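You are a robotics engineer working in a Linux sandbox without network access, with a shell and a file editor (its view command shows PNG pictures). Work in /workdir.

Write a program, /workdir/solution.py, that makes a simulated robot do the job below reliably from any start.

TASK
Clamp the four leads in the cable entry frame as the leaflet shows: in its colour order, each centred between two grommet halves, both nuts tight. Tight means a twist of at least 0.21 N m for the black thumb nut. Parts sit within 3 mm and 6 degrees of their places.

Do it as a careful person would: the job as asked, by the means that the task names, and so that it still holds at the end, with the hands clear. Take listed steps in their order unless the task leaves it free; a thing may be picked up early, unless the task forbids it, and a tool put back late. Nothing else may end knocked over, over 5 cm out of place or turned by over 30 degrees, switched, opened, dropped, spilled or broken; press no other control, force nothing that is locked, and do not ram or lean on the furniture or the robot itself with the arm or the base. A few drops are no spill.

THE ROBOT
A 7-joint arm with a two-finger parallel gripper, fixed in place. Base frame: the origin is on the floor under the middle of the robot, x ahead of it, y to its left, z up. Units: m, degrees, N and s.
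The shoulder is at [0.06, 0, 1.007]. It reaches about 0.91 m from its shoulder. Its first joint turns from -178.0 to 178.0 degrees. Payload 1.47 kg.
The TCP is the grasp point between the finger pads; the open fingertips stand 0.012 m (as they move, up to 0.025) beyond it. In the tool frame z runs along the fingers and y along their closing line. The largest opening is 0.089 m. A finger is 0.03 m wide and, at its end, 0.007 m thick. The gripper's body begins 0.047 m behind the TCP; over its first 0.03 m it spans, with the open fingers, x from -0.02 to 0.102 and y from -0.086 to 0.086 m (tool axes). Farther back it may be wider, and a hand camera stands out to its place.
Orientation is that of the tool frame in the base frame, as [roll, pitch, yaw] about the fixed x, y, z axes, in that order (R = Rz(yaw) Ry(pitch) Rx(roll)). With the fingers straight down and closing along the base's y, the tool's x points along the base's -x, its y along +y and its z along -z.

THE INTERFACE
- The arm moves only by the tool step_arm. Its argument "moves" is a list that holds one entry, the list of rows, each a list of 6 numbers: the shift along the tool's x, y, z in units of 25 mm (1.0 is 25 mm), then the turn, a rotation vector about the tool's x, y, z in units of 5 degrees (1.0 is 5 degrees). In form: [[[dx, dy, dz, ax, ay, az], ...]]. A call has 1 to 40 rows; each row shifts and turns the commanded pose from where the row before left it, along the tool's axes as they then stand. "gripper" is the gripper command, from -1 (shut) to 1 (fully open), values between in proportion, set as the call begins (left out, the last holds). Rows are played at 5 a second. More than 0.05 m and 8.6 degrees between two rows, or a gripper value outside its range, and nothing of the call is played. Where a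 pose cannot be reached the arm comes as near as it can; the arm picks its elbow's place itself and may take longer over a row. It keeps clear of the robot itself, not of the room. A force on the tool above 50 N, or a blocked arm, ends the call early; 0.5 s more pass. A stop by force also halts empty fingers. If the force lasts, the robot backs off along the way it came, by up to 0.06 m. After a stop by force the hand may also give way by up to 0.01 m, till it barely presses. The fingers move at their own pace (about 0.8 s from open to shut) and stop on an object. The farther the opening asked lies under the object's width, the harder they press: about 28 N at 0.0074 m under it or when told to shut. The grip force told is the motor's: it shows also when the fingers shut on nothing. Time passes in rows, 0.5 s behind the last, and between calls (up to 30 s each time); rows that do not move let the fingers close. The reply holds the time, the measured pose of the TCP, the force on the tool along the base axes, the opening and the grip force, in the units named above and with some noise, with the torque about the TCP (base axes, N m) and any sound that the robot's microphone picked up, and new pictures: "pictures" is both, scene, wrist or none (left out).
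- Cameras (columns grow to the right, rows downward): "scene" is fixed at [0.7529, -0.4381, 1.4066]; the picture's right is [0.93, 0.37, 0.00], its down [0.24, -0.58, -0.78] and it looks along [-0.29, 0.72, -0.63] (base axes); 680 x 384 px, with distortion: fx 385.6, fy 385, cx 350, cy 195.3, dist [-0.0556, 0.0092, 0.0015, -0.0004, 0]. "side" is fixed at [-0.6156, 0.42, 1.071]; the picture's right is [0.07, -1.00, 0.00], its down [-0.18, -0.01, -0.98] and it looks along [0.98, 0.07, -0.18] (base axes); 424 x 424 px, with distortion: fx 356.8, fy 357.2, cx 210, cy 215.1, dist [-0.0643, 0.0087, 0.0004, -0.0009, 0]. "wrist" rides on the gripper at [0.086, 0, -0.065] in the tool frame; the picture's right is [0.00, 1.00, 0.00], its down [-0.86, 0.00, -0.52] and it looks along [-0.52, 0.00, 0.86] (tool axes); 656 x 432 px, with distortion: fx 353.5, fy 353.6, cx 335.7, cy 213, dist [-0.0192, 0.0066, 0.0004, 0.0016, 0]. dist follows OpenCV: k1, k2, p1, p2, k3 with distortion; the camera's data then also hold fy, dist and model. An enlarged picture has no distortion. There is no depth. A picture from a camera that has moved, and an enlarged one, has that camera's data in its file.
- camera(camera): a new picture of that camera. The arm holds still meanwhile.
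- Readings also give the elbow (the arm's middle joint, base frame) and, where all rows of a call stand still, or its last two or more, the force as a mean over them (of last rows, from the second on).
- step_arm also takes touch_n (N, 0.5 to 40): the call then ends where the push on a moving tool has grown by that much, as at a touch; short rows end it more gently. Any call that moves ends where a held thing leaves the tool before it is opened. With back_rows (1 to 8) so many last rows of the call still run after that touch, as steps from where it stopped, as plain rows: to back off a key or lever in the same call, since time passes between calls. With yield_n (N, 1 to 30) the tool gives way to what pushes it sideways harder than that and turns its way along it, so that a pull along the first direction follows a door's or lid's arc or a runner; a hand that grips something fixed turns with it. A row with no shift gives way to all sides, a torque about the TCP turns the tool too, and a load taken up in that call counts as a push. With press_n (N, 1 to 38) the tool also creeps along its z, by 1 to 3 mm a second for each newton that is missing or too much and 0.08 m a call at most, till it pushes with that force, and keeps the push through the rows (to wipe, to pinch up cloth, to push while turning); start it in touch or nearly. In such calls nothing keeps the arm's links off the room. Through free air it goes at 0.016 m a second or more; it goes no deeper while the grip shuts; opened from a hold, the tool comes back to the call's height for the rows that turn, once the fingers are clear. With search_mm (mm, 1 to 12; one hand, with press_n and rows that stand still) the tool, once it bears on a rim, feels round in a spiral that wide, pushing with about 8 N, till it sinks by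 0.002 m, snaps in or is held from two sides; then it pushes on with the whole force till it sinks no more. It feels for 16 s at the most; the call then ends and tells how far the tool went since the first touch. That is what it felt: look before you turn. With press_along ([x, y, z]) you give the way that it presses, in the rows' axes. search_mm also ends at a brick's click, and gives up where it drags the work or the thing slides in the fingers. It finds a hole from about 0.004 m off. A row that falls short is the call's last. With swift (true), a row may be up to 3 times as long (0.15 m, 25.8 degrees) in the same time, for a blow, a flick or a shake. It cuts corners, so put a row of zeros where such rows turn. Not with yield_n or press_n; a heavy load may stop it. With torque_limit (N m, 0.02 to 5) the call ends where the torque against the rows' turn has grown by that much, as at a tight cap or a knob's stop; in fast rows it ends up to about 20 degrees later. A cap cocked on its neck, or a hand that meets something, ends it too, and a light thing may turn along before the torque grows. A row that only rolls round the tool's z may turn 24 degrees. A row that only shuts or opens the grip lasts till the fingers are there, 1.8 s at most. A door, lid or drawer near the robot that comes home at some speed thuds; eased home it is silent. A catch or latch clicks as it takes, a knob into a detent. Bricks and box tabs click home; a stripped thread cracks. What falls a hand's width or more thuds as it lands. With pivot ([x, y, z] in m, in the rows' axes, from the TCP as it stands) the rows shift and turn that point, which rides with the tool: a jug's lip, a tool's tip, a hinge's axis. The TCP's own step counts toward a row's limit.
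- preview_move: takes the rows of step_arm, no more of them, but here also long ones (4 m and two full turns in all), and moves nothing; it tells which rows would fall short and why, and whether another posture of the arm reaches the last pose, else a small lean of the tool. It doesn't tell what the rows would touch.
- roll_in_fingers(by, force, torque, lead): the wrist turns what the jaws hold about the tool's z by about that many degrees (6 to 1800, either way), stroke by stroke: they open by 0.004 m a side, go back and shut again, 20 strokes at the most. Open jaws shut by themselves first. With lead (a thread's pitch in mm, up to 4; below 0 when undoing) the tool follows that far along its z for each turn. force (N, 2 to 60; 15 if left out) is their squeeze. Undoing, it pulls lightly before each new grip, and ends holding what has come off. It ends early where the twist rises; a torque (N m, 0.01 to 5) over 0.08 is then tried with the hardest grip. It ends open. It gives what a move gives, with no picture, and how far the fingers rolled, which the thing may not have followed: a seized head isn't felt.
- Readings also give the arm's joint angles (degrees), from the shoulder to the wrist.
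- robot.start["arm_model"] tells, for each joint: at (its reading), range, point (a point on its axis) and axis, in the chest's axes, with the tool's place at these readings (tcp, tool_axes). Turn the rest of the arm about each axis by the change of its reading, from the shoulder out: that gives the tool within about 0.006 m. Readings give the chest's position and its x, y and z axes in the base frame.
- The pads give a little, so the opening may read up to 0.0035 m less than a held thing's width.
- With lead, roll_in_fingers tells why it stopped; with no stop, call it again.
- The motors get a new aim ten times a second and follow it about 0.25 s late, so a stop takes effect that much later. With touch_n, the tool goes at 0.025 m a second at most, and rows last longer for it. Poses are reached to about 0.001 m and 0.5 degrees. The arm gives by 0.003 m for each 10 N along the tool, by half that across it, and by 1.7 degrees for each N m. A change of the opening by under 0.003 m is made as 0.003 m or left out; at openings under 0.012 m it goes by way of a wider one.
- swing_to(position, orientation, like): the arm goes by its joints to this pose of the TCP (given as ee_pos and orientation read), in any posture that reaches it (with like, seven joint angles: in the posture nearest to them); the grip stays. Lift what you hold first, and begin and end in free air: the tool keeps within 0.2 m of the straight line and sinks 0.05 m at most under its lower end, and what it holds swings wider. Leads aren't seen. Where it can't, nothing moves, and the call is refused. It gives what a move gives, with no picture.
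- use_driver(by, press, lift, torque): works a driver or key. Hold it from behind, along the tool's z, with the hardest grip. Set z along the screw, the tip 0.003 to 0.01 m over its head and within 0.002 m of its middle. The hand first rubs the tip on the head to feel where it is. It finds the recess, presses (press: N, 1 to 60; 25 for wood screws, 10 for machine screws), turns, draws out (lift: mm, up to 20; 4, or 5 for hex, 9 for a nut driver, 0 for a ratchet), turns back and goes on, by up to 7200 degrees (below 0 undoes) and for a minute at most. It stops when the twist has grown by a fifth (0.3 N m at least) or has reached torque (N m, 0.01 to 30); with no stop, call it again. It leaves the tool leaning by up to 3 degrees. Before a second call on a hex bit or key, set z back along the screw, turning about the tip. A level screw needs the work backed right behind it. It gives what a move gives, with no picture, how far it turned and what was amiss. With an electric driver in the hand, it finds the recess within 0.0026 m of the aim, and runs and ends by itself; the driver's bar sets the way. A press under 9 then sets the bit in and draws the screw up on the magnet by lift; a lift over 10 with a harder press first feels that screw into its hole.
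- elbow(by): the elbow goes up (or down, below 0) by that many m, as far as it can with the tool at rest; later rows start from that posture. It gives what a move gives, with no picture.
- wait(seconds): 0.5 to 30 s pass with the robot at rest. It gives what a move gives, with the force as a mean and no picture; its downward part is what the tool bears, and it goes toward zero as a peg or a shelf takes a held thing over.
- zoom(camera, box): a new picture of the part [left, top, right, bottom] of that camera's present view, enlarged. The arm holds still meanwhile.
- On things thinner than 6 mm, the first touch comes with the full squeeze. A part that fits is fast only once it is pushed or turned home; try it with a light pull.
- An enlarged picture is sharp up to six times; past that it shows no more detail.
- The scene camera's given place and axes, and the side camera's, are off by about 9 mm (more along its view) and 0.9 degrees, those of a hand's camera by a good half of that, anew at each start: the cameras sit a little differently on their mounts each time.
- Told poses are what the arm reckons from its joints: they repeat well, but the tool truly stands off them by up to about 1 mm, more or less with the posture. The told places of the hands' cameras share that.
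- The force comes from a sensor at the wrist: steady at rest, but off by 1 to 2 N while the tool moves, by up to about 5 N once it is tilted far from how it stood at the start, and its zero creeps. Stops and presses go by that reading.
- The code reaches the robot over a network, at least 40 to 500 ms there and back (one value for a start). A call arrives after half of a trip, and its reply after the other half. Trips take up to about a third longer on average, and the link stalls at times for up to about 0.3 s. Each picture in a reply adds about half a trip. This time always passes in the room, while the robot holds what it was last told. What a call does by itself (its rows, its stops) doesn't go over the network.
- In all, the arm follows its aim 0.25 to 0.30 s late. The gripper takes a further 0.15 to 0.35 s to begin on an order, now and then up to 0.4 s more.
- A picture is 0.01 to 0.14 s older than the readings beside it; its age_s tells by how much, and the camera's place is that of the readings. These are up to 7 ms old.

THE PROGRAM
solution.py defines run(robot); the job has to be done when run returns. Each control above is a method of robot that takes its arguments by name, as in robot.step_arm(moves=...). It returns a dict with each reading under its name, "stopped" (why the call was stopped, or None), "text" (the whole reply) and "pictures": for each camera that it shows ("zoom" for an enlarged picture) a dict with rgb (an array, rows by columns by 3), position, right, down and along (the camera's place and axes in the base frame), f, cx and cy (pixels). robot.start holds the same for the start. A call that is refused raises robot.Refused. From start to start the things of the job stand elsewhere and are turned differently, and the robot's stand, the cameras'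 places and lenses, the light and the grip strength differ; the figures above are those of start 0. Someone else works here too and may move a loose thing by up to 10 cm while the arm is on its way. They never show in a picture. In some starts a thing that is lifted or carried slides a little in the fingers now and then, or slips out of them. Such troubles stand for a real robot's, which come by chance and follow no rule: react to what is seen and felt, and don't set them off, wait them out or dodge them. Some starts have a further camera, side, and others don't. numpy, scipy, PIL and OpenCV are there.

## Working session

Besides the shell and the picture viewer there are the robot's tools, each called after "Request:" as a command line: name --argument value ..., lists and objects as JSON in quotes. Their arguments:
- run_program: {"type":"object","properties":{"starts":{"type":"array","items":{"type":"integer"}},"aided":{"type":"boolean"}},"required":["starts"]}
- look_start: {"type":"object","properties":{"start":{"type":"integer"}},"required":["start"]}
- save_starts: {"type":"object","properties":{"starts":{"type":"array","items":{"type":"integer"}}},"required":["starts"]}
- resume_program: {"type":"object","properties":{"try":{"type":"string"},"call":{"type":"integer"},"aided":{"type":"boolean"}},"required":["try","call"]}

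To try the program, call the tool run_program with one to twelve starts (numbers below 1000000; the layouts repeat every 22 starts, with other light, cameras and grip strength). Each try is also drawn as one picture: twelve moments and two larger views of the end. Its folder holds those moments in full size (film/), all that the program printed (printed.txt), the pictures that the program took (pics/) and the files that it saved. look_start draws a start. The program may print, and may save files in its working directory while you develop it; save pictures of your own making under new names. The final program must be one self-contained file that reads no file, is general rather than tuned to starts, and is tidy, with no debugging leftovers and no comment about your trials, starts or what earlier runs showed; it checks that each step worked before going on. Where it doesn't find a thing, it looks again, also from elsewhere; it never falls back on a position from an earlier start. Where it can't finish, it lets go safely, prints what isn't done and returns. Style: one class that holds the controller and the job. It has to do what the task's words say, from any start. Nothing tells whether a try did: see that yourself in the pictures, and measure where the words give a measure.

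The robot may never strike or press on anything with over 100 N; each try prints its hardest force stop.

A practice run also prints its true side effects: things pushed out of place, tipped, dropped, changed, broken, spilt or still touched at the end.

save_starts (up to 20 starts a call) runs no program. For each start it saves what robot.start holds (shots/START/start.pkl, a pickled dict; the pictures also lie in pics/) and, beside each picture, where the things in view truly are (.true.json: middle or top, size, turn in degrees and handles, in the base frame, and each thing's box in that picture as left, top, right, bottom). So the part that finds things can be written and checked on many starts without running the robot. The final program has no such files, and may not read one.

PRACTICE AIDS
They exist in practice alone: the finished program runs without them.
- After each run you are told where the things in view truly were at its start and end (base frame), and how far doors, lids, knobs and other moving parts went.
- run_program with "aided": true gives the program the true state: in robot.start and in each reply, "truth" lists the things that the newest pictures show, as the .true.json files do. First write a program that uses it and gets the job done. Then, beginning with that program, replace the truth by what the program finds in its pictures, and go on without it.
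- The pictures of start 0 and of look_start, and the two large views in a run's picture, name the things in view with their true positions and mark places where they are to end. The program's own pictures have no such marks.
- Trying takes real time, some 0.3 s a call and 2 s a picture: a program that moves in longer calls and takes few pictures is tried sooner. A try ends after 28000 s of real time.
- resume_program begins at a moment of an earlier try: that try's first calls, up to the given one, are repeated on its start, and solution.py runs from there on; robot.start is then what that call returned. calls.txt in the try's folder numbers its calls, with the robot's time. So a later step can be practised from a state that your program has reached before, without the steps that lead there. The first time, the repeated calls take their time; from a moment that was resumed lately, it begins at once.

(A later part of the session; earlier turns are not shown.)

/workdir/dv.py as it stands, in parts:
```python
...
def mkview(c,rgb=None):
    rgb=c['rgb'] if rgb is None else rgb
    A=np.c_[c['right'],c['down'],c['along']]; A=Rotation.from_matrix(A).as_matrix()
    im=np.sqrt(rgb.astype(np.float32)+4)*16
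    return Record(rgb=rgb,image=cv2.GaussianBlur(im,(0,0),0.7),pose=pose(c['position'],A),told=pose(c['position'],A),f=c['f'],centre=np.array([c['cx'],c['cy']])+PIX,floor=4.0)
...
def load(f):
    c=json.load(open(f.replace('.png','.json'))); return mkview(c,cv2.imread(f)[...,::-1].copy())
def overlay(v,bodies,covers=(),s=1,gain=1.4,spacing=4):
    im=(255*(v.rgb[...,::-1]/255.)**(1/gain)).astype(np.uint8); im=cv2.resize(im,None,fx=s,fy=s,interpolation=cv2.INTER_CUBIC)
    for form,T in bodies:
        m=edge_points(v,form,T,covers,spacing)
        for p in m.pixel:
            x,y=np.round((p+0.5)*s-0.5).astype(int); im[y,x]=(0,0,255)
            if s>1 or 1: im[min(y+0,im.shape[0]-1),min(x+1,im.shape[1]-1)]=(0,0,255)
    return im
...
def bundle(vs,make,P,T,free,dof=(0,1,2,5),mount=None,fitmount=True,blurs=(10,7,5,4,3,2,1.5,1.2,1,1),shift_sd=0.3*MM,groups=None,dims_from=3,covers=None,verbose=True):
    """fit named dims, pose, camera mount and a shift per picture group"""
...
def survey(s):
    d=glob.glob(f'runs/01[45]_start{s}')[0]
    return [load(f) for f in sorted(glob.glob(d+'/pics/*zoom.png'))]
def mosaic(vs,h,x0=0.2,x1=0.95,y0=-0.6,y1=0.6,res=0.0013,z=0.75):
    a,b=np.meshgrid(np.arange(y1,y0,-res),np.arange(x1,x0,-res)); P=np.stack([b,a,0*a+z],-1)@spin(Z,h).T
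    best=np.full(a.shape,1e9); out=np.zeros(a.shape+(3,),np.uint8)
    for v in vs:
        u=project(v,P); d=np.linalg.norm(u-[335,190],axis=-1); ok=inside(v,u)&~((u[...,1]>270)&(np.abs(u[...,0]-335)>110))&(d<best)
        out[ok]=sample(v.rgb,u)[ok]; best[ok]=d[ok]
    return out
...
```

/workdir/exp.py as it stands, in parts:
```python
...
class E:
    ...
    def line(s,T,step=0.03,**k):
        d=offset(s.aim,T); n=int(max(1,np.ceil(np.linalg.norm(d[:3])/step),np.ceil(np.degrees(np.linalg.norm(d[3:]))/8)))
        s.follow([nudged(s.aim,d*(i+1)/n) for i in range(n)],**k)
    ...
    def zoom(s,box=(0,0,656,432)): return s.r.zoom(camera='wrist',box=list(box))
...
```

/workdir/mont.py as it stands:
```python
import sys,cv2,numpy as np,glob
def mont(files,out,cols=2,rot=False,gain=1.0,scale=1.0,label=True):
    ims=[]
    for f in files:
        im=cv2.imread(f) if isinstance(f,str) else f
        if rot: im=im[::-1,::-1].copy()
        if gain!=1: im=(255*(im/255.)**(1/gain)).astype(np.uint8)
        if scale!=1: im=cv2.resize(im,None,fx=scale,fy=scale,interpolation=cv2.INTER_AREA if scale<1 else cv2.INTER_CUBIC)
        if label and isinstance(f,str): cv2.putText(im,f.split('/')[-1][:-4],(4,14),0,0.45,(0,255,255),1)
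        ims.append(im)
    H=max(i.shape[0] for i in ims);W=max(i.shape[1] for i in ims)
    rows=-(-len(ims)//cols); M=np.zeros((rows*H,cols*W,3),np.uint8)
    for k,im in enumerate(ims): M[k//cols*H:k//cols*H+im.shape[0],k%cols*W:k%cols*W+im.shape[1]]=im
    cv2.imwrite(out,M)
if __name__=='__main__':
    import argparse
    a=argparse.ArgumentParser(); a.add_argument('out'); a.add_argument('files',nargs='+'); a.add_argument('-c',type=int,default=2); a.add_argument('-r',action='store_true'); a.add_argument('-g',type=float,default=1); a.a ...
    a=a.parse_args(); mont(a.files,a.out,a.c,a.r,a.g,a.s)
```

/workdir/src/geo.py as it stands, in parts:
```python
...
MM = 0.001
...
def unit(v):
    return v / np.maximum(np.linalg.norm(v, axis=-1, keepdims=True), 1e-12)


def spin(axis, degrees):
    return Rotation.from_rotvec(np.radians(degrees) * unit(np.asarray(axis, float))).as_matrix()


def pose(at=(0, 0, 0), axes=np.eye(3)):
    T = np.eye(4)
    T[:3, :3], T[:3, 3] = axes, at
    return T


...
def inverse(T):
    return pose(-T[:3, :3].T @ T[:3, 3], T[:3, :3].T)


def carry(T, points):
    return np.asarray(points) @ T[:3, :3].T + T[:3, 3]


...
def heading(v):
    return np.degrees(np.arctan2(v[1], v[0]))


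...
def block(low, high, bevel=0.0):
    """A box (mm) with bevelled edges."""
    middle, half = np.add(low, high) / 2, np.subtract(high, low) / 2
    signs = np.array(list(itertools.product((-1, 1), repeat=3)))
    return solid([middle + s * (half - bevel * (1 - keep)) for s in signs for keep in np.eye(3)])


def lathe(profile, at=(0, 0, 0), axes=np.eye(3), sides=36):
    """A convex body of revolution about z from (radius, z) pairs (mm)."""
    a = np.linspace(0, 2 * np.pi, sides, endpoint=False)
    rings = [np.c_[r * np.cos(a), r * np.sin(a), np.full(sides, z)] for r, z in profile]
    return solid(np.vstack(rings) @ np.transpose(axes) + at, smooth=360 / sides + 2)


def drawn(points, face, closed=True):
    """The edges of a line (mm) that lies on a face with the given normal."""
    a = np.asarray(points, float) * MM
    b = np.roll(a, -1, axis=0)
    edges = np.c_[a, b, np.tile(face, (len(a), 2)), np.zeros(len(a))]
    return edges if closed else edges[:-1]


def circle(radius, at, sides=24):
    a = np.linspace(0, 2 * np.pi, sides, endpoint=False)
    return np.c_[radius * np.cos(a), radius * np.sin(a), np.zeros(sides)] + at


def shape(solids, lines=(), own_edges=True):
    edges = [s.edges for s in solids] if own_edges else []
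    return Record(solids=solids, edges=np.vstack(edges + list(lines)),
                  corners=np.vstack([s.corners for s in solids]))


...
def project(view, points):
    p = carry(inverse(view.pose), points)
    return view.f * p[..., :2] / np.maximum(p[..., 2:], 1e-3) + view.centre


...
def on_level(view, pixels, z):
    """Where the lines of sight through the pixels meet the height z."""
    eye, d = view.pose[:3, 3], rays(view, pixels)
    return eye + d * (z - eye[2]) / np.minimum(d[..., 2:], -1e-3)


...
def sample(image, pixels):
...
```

View /workdir/tmp/a.png

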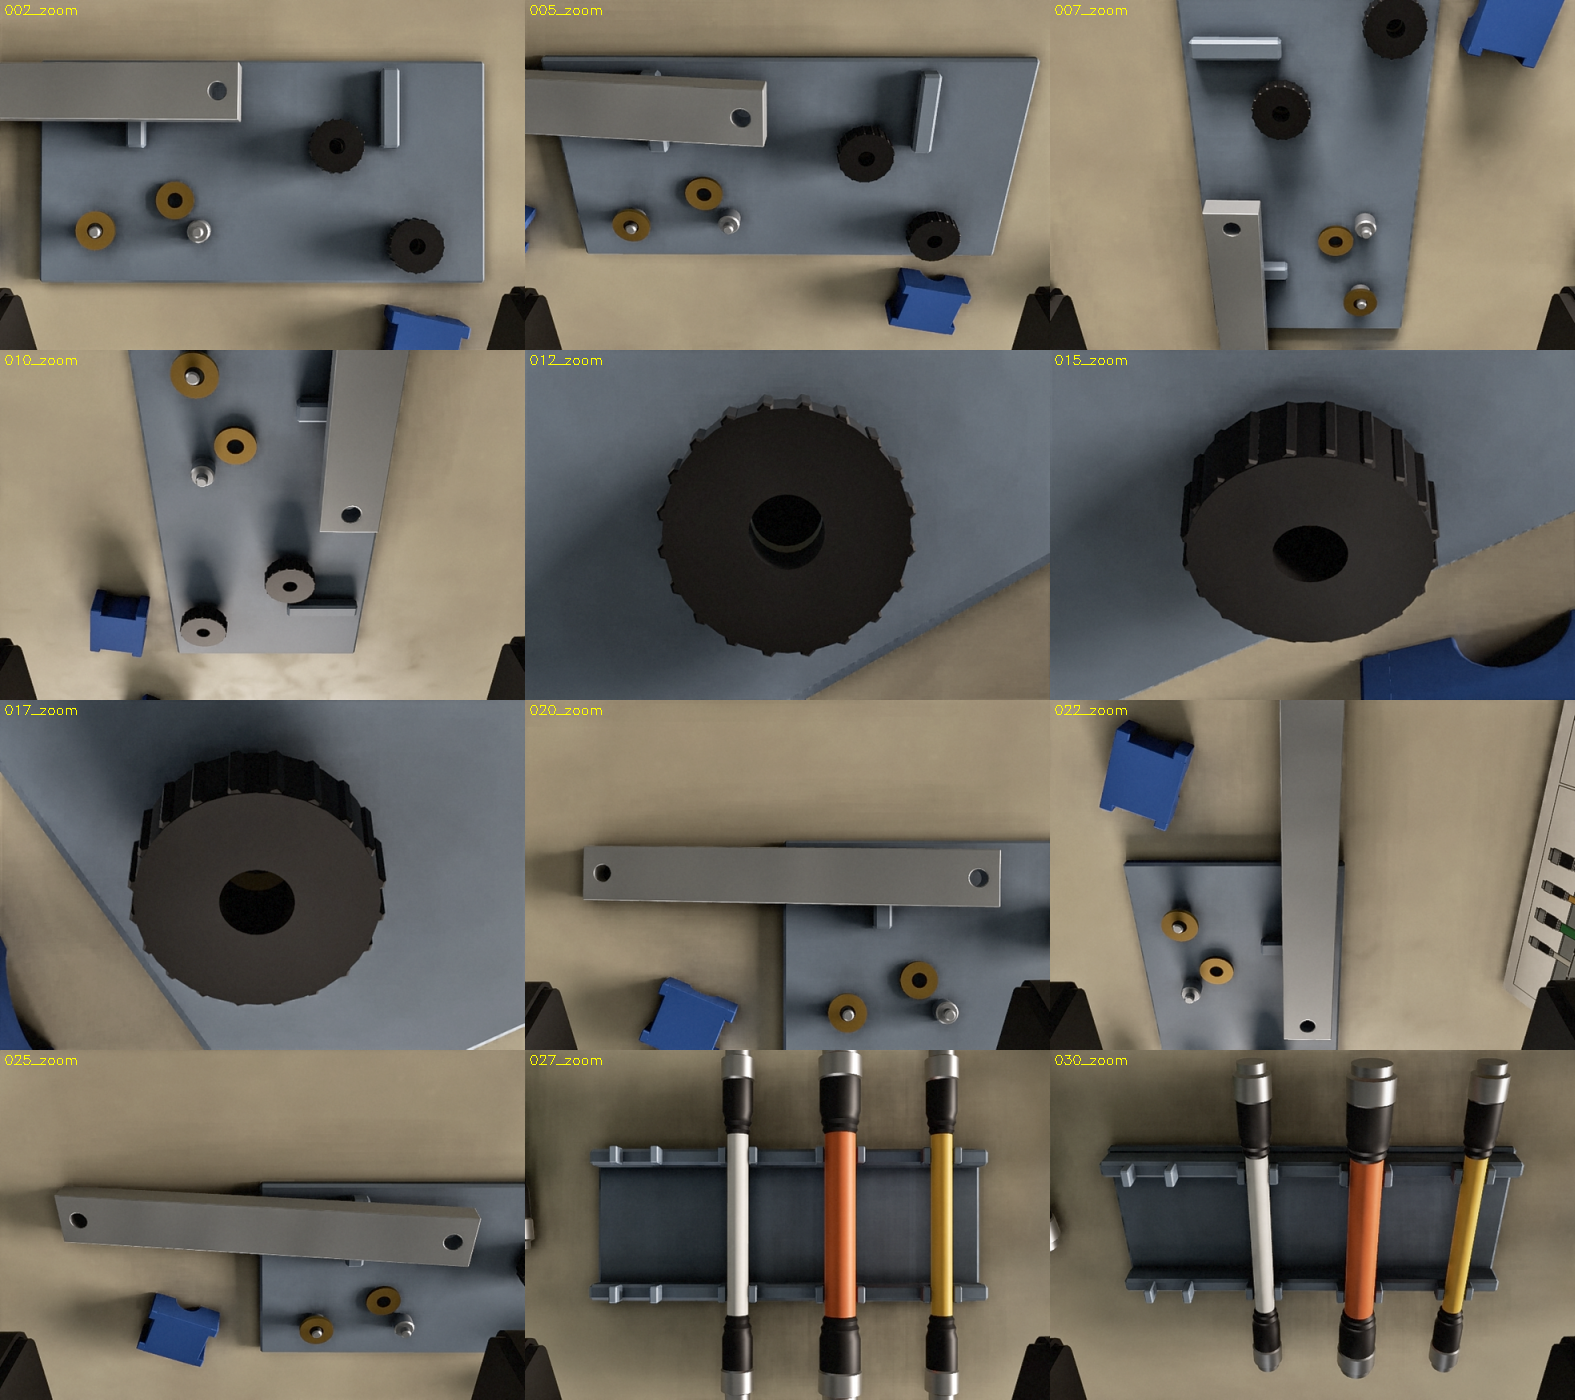

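```bash
cd /workdir && cat > t_parts2.py <<'EOF'
from dv import *
from mont import mont
P,T,M=pickle.load(open('tmp/frame2.pk','rb'))
al={os.path.basename(f)[:3]:load(f) for f in sorted(glob.glob('runs/016_start6/pics/*zoom.png'))}
for u in al.values(): u.pose=u.told@M
def px(k,p,z): return on_level(al[k],np.array(p)/0.8,z)
out=[]
# tray
c=[px('002',p,0.746) for p in ((42,62),(484,62),(484,281),(42,281))]
mid=np.mean(c,0); ax=unit(c[1]-c[0]); T=pose([*mid[:2],0.74],spin(Z,heading(ax)))
print('tray',(carry(inverse(T),c)*1e3).round(1))
print('rib',(carry(inverse(T),[px('002',p,0.758) for p in ((384,69),(399,146),(128,147))])*1e3).round(1))
print('peg',(carry(inverse(T),[px('002',p,0.762) for p in ((94,231),(197,232))])*1e3).round(1))
def tray(p):
    s=[block((-p['x'],-p['y'],0),(p['x'],p['y'],p['z']),p['b'])]
    for g in (-1,1): s.append(block((g*p['rx']-p['rw'],p['r0'],3),(g*p['rx']+p['rw'],p['r1'],p['rz']),p['rb']))
    for x in (p['p0'],p['p1']):
        s.append(lathe([(p['pr'],3),(p['pr'],p['pz'])],(x,p['py'],0)))
        s.append(lathe([(p['qr'],p['pz']-1),(p['qr'],p['qz'])],(x,p['py'],0)))
    return shape(s)
bl=(12,10,8,6,5,4,3,3,2,2,2,2,1.5,1.5,1,1,1)
v=[al[k] for k in ('002','005','007','010')]
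P0=dict(x=125,y=62,z=6,b=1,rx=70,rw=4,r0=13,r1=56,rz=18,rb=1.5,p0=-92,p1=-35,py=-33,pr=6,pz=15,qr=3,qz=24)
Q,G,_=bundle(v,tray,P0,T,[k for k in P0 if k not in('b','rb')],mount=M,fitmount=False,blurs=bl,dims_from=2)
out+=[overlay(u,[(tray(Q),G)]) for u in v[1:3]]
def ring(p): return shape([lathe([(p['r'],-p['h']),(p['r'],0)])],[drawn(circle(p['i'],(0,0,0)),Z)])
v=[al[k] for k in ('012','015','017')]
Q,G,_=bundle(v,ring,dict(r=14.5,h=12,i=4.2),pose(px('012',(786-525,530-350),0.758)),['r','h','i'],dof=(0,1,2),mount=M,fitmount=False,blurs=(20,15,12)+bl,dims_from=3)
out+=[overlay(v[1],[(ring(Q),G)],gain=2)]
def bar(p): return shape([block((-p['x'],-p['y'],-p['z']),(p['x'],p['y'],p['z']),p['b'])],[drawn(circle(p['i'],(g*p['h'],0,p['z'])),Z) for g in (-1,1)])
a,b=px('020',(602-525,873-700),0.756),px('020',(978-525,878-700),0.775)
x=unit(b-a); y=unit(np.cross(Z,x)); T=pose((a+b)/2-[0,0,.006],np.c_[x,y,np.cross(x,y)])
v=[al[k] for k in ('020','022','025','002','007','010')]
Q,G,_=bundle(v,bar,dict(x=112,y=15,z=6,b=.5,i=4.5,h=101),T,['x','y','z','i','h'],dof=range(6),mount=M,fitmount=False,blurs=bl,dims_from=5); print(G)
out+=[overlay(v[2],[(bar(Q),G)])]
c=[px('027',p,0.758) for p in ((592-525,1150-1050),(988-525,1150-1050),(988-525,1301-1050),(592-525,1301-1050))]
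mid=np.mean(c,0); ax=unit(c[1]-c[0]); T=pose([*mid[:2],0.74],spin(Z,heading(ax)))
print('rack',(carry(inverse(T),c)*1e3).round(1))
print('lug',(carry(inverse(T),[px('027',p,0.765) for p in ((609-525,1146-1050),(620-525,1162-1050),(651-525,1146-1050),(662-525,1162-1050))])*1e3).round(1))
def rack(p):
    s=[block((-p['x'],-p['y'],0),(p['x'],p['y'],p['z']),1)]
    for g in (-1,1):
        s.append(block((-p['rx'],g*p['ry']-p['rw'],2),(p['rx'],g*p['ry']+p['rw'],p['rz']),1))
        for h in (-1,1): s.append(block((-75+h*p['lx']-p['lw'],g*p['ry']-p['ly'],8),(-75+h*p['lx']+p['lw'],g*p['ry']+p['ly'],p['lz']),1))
    return shape(s)
v=[al[k] for k in ('027','030','032','035')]
P0=dict(x=100,y=40,z=6,rx=100,ry=34,rw=4,rz=18,lx=10,lw=2.5,ly=4,lz=27)
Q,G,_=bundle(v,rack,P0,T,list(P0),mount=M,fitmount=False,blurs=bl,dims_from=2)
out+=[overlay(u,[(rack(Q),G)],gain=2) for u in v[1:3]]
mont(out,'tmp/a.png',3)
EOF
python3 t_parts2.py
```

```text
tray [[-123.1   61.     6. ]
 [ 123.3   61.     6. ]
 [ 122.7  -61.3    6. ]
 [-122.9  -60.6    6. ]]
rib [[ 64.5  54.6  18. ]
 [ 72.4  13.3  18. ]
 [-72.5  12.9  18. ]]
peg [[-89.3 -31.5  22. ]
 [-35.2 -32.1  22. ]]
fit [[0.84, 0.6], [0.83, 0.61], [0.81, 0.73], [0.75, 0.64]]
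T [0.5953 0.2393 0.7381] -44.930409854503566 mount [-0.4248  2.427   2.3539  0.6633  0.3374 -0.1024]
{'x': 125.76, 'y': 63.33, 'z': 3.08, 'rx': 69.94, 'rw': 5.02, 'r0': 13.08, 'r1': 60.83, 'rz': 13.09, 'p0': -91.71, 'p1': -34.81, 'py': -32.42, 'pr': 4.36, 'pz': 14.36, 'qr': 2.83, 'qz': 21.23}
shifts [[-0.05, -0.19, 0.1], [-0.2, 0.05, -0.06], [0.36, 0.26, 0.05], [-0.12, -0.12, -0.1]]
fit [[0.77, 0.52], [0.87, 0.6], [0.84, 0.53]]
T [0.6248 0.1525 0.7572] -3.4942764642027746e-13 mount [-0.4248  2.427   2.3539  0.6633  0.3374 -0.1024]
{'r': 14.27, 'h': 10.07, 'i': 4.38}
shifts [[-0.09, -0.25, 0.04], [-0.1, -0.0, 0.11], [0.19, 0.25, -0.15]]
fit [[1.0, 0.61], [1.0, 0.62], [0.99, 0.6], [0.92, 0.54], [0.91, 0.75], [0.96, 0.54]]
T [0.5379 0.357  0.7531] -45.78377595589161 mount [-0.4248  2.427   2.3539  0.6633  0.3374 -0.1024]
{'x': 112.24, 'y': 15.11, 'z': 6.17, 'i': 4.65, 'h': 101.13}
shifts [[-0.04, -0.29, -0.09], [0.03, 0.1, -0.04], [-0.15, 0.21, -0.0], [0.03, -0.28, -0.02], [0.1, 0.25, 0.12], [0.03, 0.01, 0.04]]
[[ 0.6945  0.7167 -0.0636  0.5379]
 [-0.7138  0.6974  0.0641  0.357 ]
 [ 0.0903  0.0008  0.9959  0.7531]
 [ 0.      0.      0.      1.    ]]
rack [[-98.3  37.5  18. ]
 [ 98.3  37.5  18. ]
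 [ 98.1 -37.5  18. ]
 [-98.2 -37.4  18. ]]
lug [[-87.6  38.4  25. ]
 [-82.3  30.6  25. ]
 [-67.3  38.4  25. ]
 [-62.   30.6  25. ]]
fit [[0.74, 0.84], [0.69, 0.87], [0.72, 0.89], [0.74, 0.82]]
T [0.1147 0.621  0.7336] -45.02025457005652 mount [-0.4248  2.427   2.3539  0.6633  0.3374 -0.1024]
{'x': 101.38, 'y': 38.17, 'z': 5.31, 'rx': 100.02, 'ry': 34.15, 'rw': 4.27, 'rz': 20.25, 'lx': 9.66, 'lw': 1.24, 'ly': 4.5, 'lz': 28.42}
shifts [[-0.03, -0.21, -0.0], [0.04, 0.04, 0.09], [-0.14, 0.07, -0.05], [0.13, 0.1, -0.04]]
```

View /workdir/tmp/a.png

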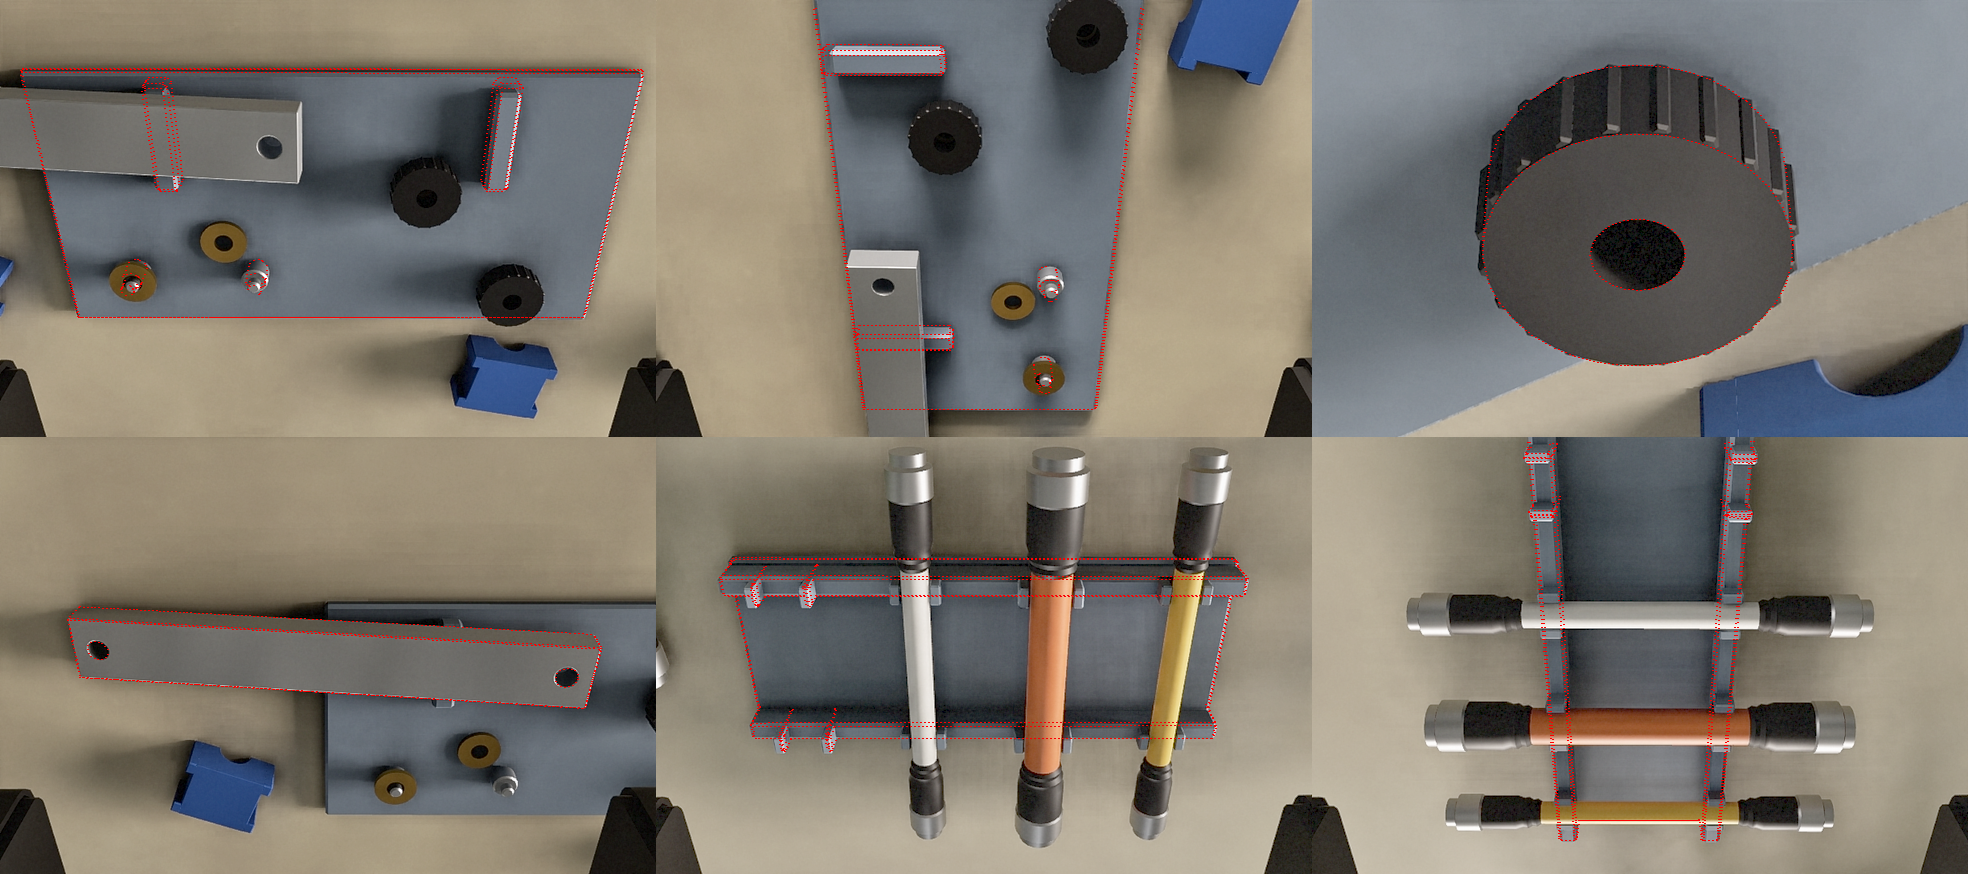

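```bash
cd /workdir && python3 - <<'EOF'
import re
s=open('t_parts2.py').read()
s=s.replace("Q,G,_=bundle(v,tray,P0,T,[k for k in P0 if k not in('b','rb')],mount=M,fitmount=False,blurs=bl,dims_from=2)","P0.update(x=123,y=61,z=5,rx=68.5,r1=55,rz=17,p0=-90,p1=-35,py=-32)\nQ,G,_=bundle(v,tray,P0,T,list(P0),dof=(0,1,5),mount=M,fitmount=False,blurs=bl[5:]+(1,1,1),dims_from=1)")
s=s.replace("Q,G,_=bundle(v,rack,P0,T,list(P0),mount=M,fitmount=False,blurs=bl,dims_from=2)","P0.update(x=98,y=38,z=5,rx=98,ry=33.5,lx=10.2,lz=26)\nQ,G,_=bundle(v,rack,P0,T,list(P0),dof=(0,1,5),mount=M,fitmount=False,blurs=bl[5:]+(1,1,1),dims_from=1)")
s=s.replace("mont(out,'tmp/a.png',3)","mont([out[0],out[1],out[4],overlay(al['040'],[],gain=2),overlay(al['041'],[],gain=2),overlay(al['044'],[],gain=2)],'tmp/a.png',3)")
open('t_parts2.py','w').write(s)
EOF
python3 t_parts2.py | grep -A2 -E "^T "; grep -h -B1 -A12 -i washer shots/6/pics/*scene.true.json | tr -d ' \n' | head -c 1200; ls runs/010_start6/pics
```

```text
T [0.5953 0.2393 0.74  ] -44.94682100315087 mount [-0.4248  2.427   2.3539  0.6633  0.3374 -0.1024]
{'x': 124.88, 'y': 62.67, 'z': 1.62, 'b': 0.05, 'rx': 69.95, 'rw': 3.57, 'r0': 13.08, 'r1': 55.71, 'rz': 11.16, 'rb': 0.01, 'p0': -90.46, 'p1': -34.51, 'py': -32.24, 'pr': 4.15, 'pz': 14.54, 'qr': 2.5, 'qz': 23.19}
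shifts [[-0.12, -0.24, -0.09], [-0.22, 0.01, 0.2], [0.45, 0.24, 0.09], [-0.11, -0.01, -0.26]]
--
T [0.6248 0.1525 0.7572] -3.4942764642027746e-13 mount [-0.4248  2.427   2.3539  0.6633  0.3374 -0.1024]
{'r': 14.27, 'h': 10.07, 'i': 4.38}
shifts [[-0.09, -0.25, 0.04], [-0.1, -0.0, 0.11], [0.19, 0.25, -0.15]]
--
T [0.5379 0.357  0.7531] -45.78377595589161 mount [-0.4248  2.427   2.3539  0.6633  0.3374 -0.1024]
{'x': 112.24, 'y': 15.11, 'z': 6.17, 'i': 4.65, 'h': 101.13}
shifts [[-0.04, -0.29, -0.09], [0.03, 0.1, -0.04], [-0.15, 0.21, -0.0], [0.03, -0.28, -0.02], [0.1, 0.25, 0.12], [0.03, 0.01, 0.04]]
--
T [0.1147 0.6215 0.74  ] -45.03348672345067 mount [-0.4248  2.427   2.3539  0.6633  0.3374 -0.1024]
{'x': 99.7, 'y': 38.36, 'z': 3.38, 'rx': 99.97, 'ry': 34.12, 'rw': 3.89, 'rz': 14.61, 'lx': 9.92, 'lw': 2.31, 'ly': 4.27, 'lz': 24.08}
shifts [[-0.03, -0.34, -0.12], [0.04, 0.1, 0.06], [-0.09, 0.01, -0.12], [0.08, 0.22, 0.09]]
{"time_s":0.0,"things":[{"name":"cableentryframe","centre":[0.327,0.493,0.782],"size":[0.25,0.076,0.084],"yaw":68.0,"tilt":0,"foot_top_z":[0.74,0.824],"box":[334,138,388,185]},{"name":"orangesamplelead","centre":[0.131,0.605,0.765],"size":[0.021,0.172,0.021],"yaw":-45.0,"tilt":0,"foot_top_z":[0.755,0.776],"box":[306,131,345,146]},{"name":"bluegrommethalf","centre":[0.236,0.324,0.749],"size":[0.043,0.034,0.018],"yaw":174.0,"tilt":0,"foot_top_z":[0.74,0.758],"box":[317,180,332,191]},{"name":"bluegrommethalf","centre":[0.588,0.11,0.749],"size":[0.043,0.034,0.018],"yaw":-57.0,"tilt":180,"foot_top_z":[0.74,0.758],"box":[393,238,407,253]},{"name":"yellowsamplelead","centre":[0.166,0.569,0.763],"size":[0.016,0.172,0.016],"yaw":-45.0,"tilt":0,"foot_top_z":[0.755,0.771],"box":[310,138,350,152]},{"name":"blackgrommethalf","centre":[0.42,0.144,0.749],"size":[0.043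,0.034,0.018],"yaw":-24.0,"tilt":0,"foot_top_z":[0.74,0.758],"box":[347,220,363,235]},{"name":"blackgrommethalf","centre":[0.484,0.021,0.749],"size":[0.043,0.034,0.018],"yaw":-77.0,"tilt":180,"foot_top_z":[0.74,0.758],"box":[356,250,367,264]},{"name":"greensamplelead","centre":[0.058,0.779,0.751],"size":[0.021,0.172,0.021],"yaw":-40.000_scene.json
000_scene.png
000_side.json
000_side.png
000_wrist.json
000_wrist.png
012_zoom.json
012_zoom.png
013_zoom.json
013_zoom.png
020_zoom.json
020_zoom.png
021_zoom.json
021_zoom.png
029_zoom.json
029_zoom.png
030_zoom.json
030_zoom.png
037_zoom.json
037_zoom.png
038_zoom.json
038_zoom.png
045_zoom.json
045_zoom.png
046_zoom.json
046_zoom.png
054_zoom.json
054_zoom.png
055_zoom.json
055_zoom.png
062_zoom.json
062_zoom.png
063_zoom.json
063_zoom.png
```

View /workdir/tmp/a.png

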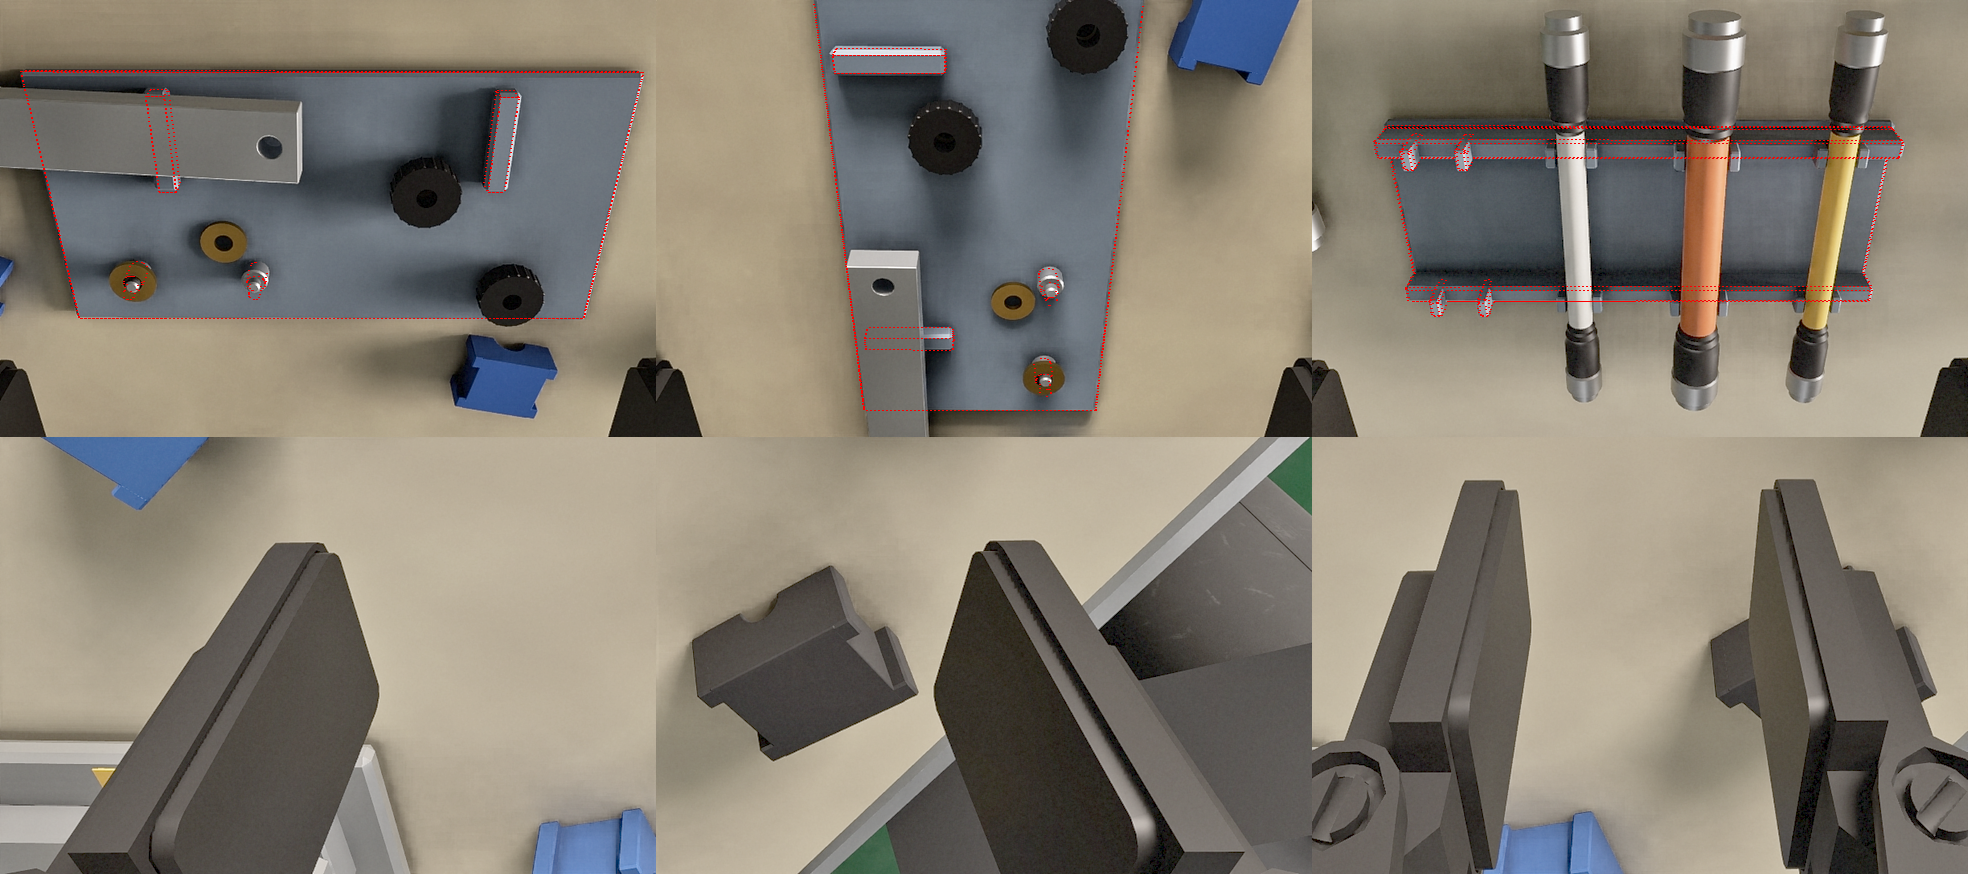

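```bash
cd /workdir && python3 - <<'EOF'
from dv import *
P,T,M=pickle.load(open('tmp/frame2.pk','rb'));print(T)
for t in json.load(open('shots/6/pics/000_scene.true.json'))['things']:
    if 'bar' in t['name'] or 'wash' in t['name']: print(t)
for f in sorted(glob.glob('runs/016_start6/pics/*zoom.png')):
    v=load(f); print(f[-12:-9],v.pose[:3,3],v.pose[:3,2],v.f,v.centre)
EOF
cat solution.py; cat runs/016_start6/calls.txt | head -8 | cut -c1-300
```

```text
[[ 0.368  -0.9298 -0.      0.328 ]
 [ 0.9298  0.368   0.      0.4922]
 [-0.     -0.      1.      0.7384]
 [ 0.      0.      0.      1.    ]]
{'name': 'clamp bar', 'centre': [0.537, 0.358, 0.756], 'size': [0.224, 0.03, 0.012], 'yaw': -46.0, 'tilt': 5, 'foot_top_z': [0.74, 0.772], 'box': [386, 178, 424, 214]}
{'name': 'brass washer', 'centre': [0.507, 0.281, 0.756], 'size': [0.021, 0.021, 0.002], 'yaw': -137.0, 'tilt': 0, 'foot_top_z': [0.755, 0.757]}
{'name': 'brass washer', 'centre': [0.548, 0.263, 0.747], 'size': [0.021, 0.021, 0.002], 'yaw': -141.0, 'tilt': 0, 'foot_top_z': [0.746, 0.748]}
002 [0.593  0.239  1.0502] [-0.0015 -0.0032 -1.    ] 677.9 [329.7 218.2]
005 [0.7031 0.3483 1.0064] [-0.3674 -0.3634 -0.8561] 677.9 [329.7 218.2]
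007 [0.7021 0.1284 1.0063] [-0.364   0.3662 -0.8564] 677.9 [329.7 218.2]
010 [0.4536 0.3779 0.9755] [ 0.4647 -0.4688 -0.7512] 677.9 [329.7 218.2]
012 [0.662  0.1636 0.9485] [-0.1852 -0.0528 -0.9813] 2106.2 [331.7 218.1]
015 [0.7524 0.1872 0.9021] [-0.6368 -0.1728 -0.7514] 2106.2 [331.7 218.1]
017 [0.5979 0.2534 0.9234] [ 0.1337 -0.5006 -0.8553] 2106.2 [331.7 218.1]
020 [0.5383 0.3587 1.0358] [-0.0016 -0.0065 -1.    ] 639.8 [329.7 218.2]
022 [0.4358 0.4596 0.9954] [ 0.367  -0.3624 -0.8567] 639.8 [329.7 218.2]
025 [0.6412 0.4599 0.9953] [-0.3657 -0.3653 -0.8561] 639.8 [329.7 218.2]
027 [0.1151 0.6223 1.0294] [-0.0056 -0.001  -1.    ] 677.9 [329.7 218.2]
030 [0.2175 0.7241 0.9894] [-0.3657 -0.3659 -0.8558] 677.9 [329.7 218.2]
032 [0.0116 0.7243 0.9889] [ 0.3671 -0.3675 -0.8545] 677.9 [329.7 218.2]
035 [0.2176 0.5189 0.9892] [-0.3658  0.3664 -0.8556] 677.9 [329.7 218.2]
040 [0.4823 0.2057 0.8835] [-0.4871  0.1751 -0.8556] 784.7 [690.4 -58.6]
041 [0.4823 0.2057 0.8835] [-0.4871  0.1751 -0.8556] 792.7 [-32.3 -59.9]
044 [0.4823 0.2057 0.8835] [-0.4871  0.1751 -0.8556] 793.1 [330.1 -60.1]
import sys; sys.path.insert(0,'/workdir')
from exp import *
import time
def run(robot):
    e=E(robot)
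    def look(P,yaw,tilt,dist,halves):
        t=time.time()
        if not swing(e,viewpose(P,dist,down(yaw)@spin(Y,tilt))): return
        print(e.o['time_s'],e.q.round(1),(e.q-e.o['joint angles']).round(1))
        for h in halves: e.zoom((335-h,213-h*.66,335+h,213+h*.66))
    def w(x,y,z): return spin(Z,45)@[x,y,z]
    T=w(0.587,-0.25,0.75)
    for yaw,tilt in ((45,31),(45,0),(-45,0),(135,-10)): look(T,yaw,tilt,0.3,[170])
    N=[0.6235,0.154,0.752]
    for yaw,tilt in ((15,20),(15,-10),(105,0)): look(N,yaw,tilt,0.2,[55])
    B=[0.537,0.358,0.756]
    for yaw,tilt in ((45,31),(135,0),(45,0)): look(B,yaw,tilt,0.28,[180])
    K=w(0.52,0.36,0.75)
    for yaw,tilt in ((45,31),(45,0),(135,0),(-45,0)): look(K,yaw,tilt,0.28,[170])
    for y in (0.1,-0.1): look(w(0.82,y,0.85),225-y*150,-5,0.40,[300])
    swing(e,pose([0.40,0.235,0.82],down(-20)))
    for gap in (0.089,0.034):
        e.grip(gap); e.follow([],hold=3); print(e.gap)
        for b in ((30,240,320,432),(350,240,640,432)) if gap>.05 else ((190,240,480,432),): e.zoom(b)
1 2.9 s swing_to
2 3.1 s zoom
3 5.3 s swing_to
4 5.4 s zoom
5 8.1 s swing_to
6 8.3 s zoom
7 13.1 s swing_to
8 13.2 s zoom
```

```bash
cd /workdir
python3 - <<'EOF'
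from dv import *
from mont import mont
vs=survey(6)
a=mosaic(vs,45,x1=1.1,y0=-0.7,y1=0.7,res=0.0016)
cv2.imwrite('tmp/m.png',a[...,::-1])
mont([cv2.imread('tmp/m.png'),vs[6].rgb[...,::-1].copy(),vs[7].rgb[...,::-1].copy(),cv2.imread(sorted(glob.glob('runs/007_start1/pics/002_wrist.png'))[0])],'tmp/a.png',2)
EOF
```

```text
(no output)
```

View /workdir/tmp/a.png

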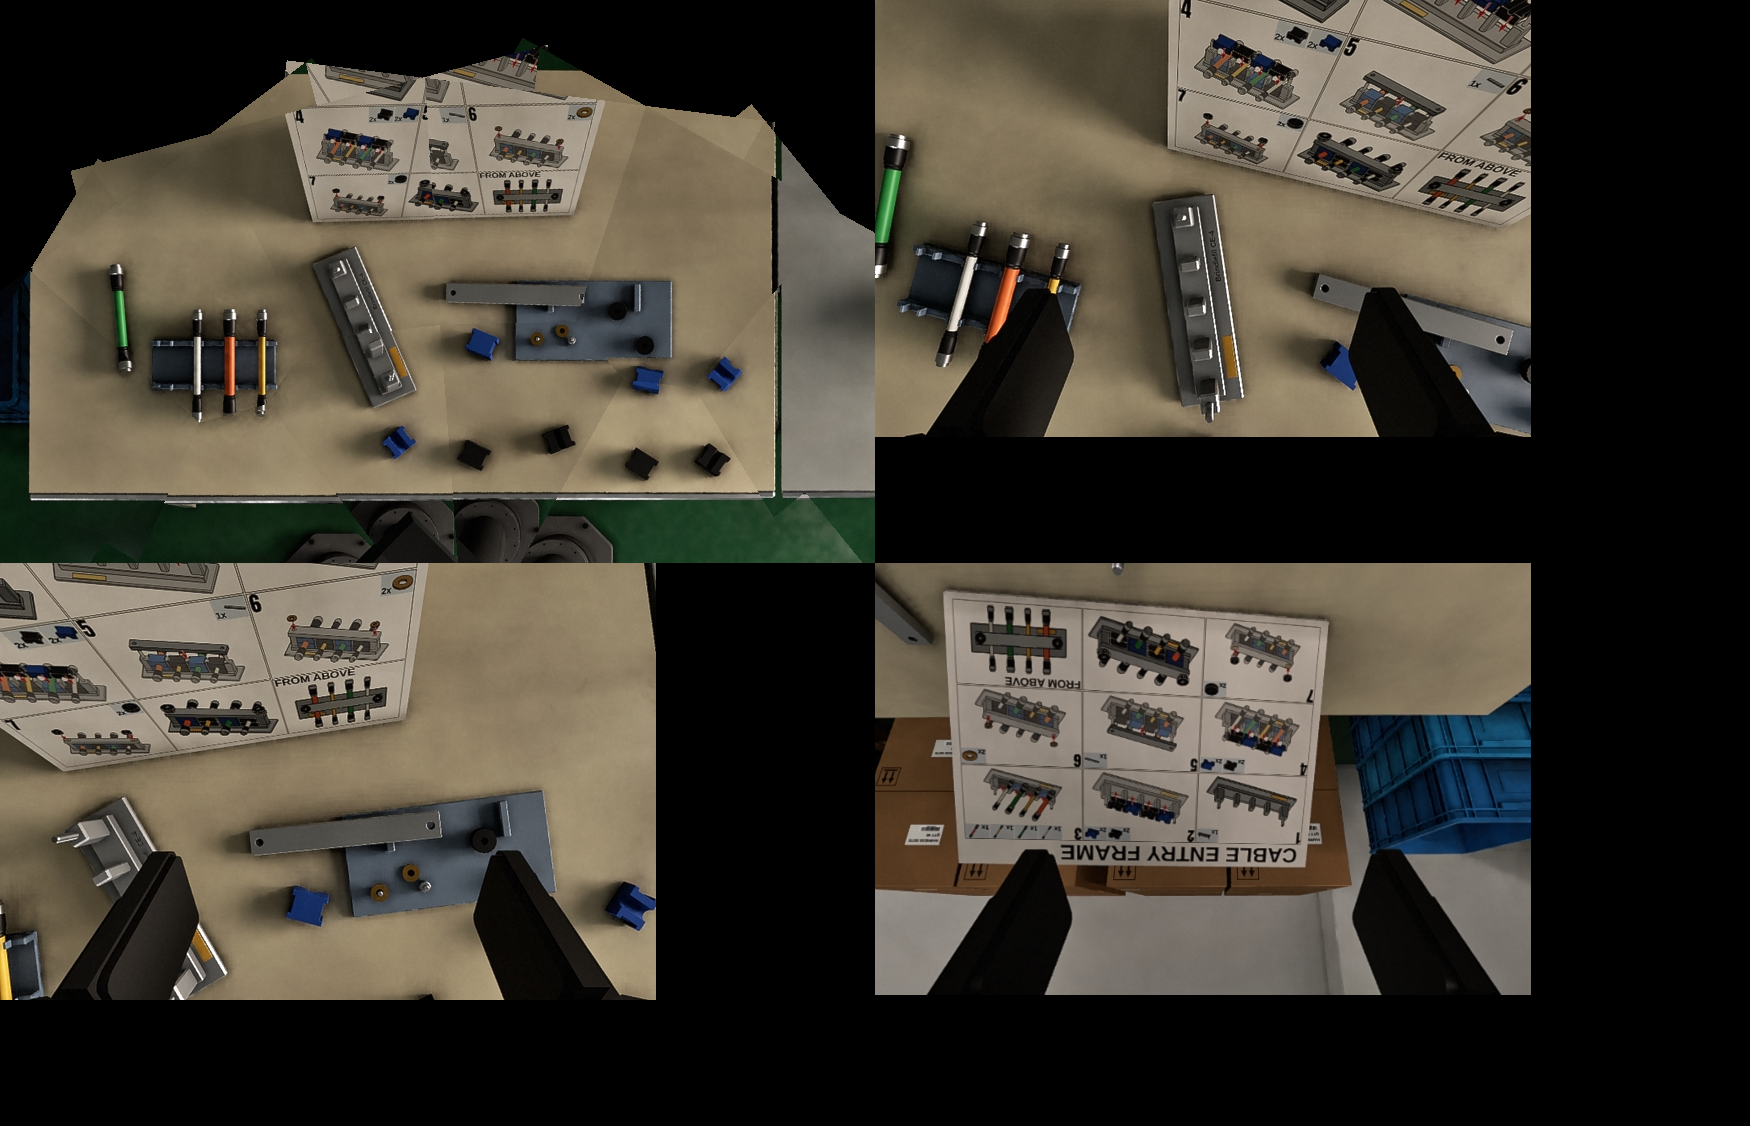

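```bash
cd /workdir && cat > t_leaf.py <<'EOF'
from dv import *
from scipy.optimize import least_squares
P,T,M=pickle.load(open('tmp/frame2.pk','rb'))
vs=survey(6)
for v in vs: v.pose=v.told@M
print(on_level(vs[6],[(293,149),(652,227)],0.742),on_level(vs[7],[(63,208),(408,157)],0.742))
f='runs/007_start1/pics/002_wrist.png'; c=json.load(open(f.replace('png','json')))
K=np.array([[c['f'],0,c['cx']-.5],[0,c['fy'],c['cy']-.5],[0,0,1]]); K2=K.copy(); K2[1,1]=K[0,0]
v=mkview(c,cv2.undistort(cv2.imread(f)[...,::-1].copy(),K,np.array(c['dist']),None,K2))
pix=cv2.undistortPoints(np.array([(454,56),(70,27),(82,299),(430,304)],float)[:,None],K,np.array(c['dist']),P=K2)[:,0]
b=on_level(v,pix[:2],0.742); print(b,np.linalg.norm(b[1]-b[0]))
def mk(p): return pose([p[0],p[1],0.742],spin(Z,p[2])@spin(X,p[3]))
def res(p): return (project(v,carry(mk(p),[(-p[4]/2,0,0),(p[4]/2,0,0),(p[4]/2,p[5],0),(-p[4]/2,p[5],0)]))-pix).ravel()
r=least_squares(res,[*b.mean(0)[:2],heading(b[1]-b[0]),70,0.42,0.3]); print(r.x,r.fun)
L=mk(r.x); xs,ys=np.meshgrid(np.arange(-220,220,0.4),np.arange(340,-10,-0.4))
im=sample(v.rgb,project(v,carry(L,np.stack([xs,ys,0*xs],-1)*MM)))[...,::-1].copy()
for x in range(-200,201,50): cv2.putText(im,str(x),(int((x+220)/.4),870),0,.4,(0,0,255)); cv2.line(im,(int((x+220)/.4),850),(int((x+220)/.4),860),(0,0,255))
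for y in range(0,340,25): cv2.putText(im,str(y),(0,int((340-y)/.4)),0,.4,(0,0,255)); cv2.line(im,(0,int((340-y)/.4)),(25,int((340-y)/.4)),(0,0,255))
cv2.imwrite('tmp/a.png',im)
pickle.dump((v,L),open('tmp/leaf1.pk','wb'))
EOF
python3 t_leaf.py; python3 mont.py tmp/b.png start0/pics/000_scene.png start0/pics/000_side.png -c 2 -s 1.3
```

```text
[[0.3886 0.6696 0.742 ]
 [0.7216 0.3678 0.742 ]] [[0.3883 0.6709 0.742 ]
 [0.6952 0.3778 0.742 ]]
[[0.4357 0.6651 0.742 ]
 [0.7012 0.3386 0.742 ]] 0.4207566796983508
[  0.5688   0.5016 -51.0816  61.3283   0.4201   0.3009] [-0.8526  0.4907 -0.4021 -0.4855  0.4933 -0.0114  0.8871  0.0654]
```

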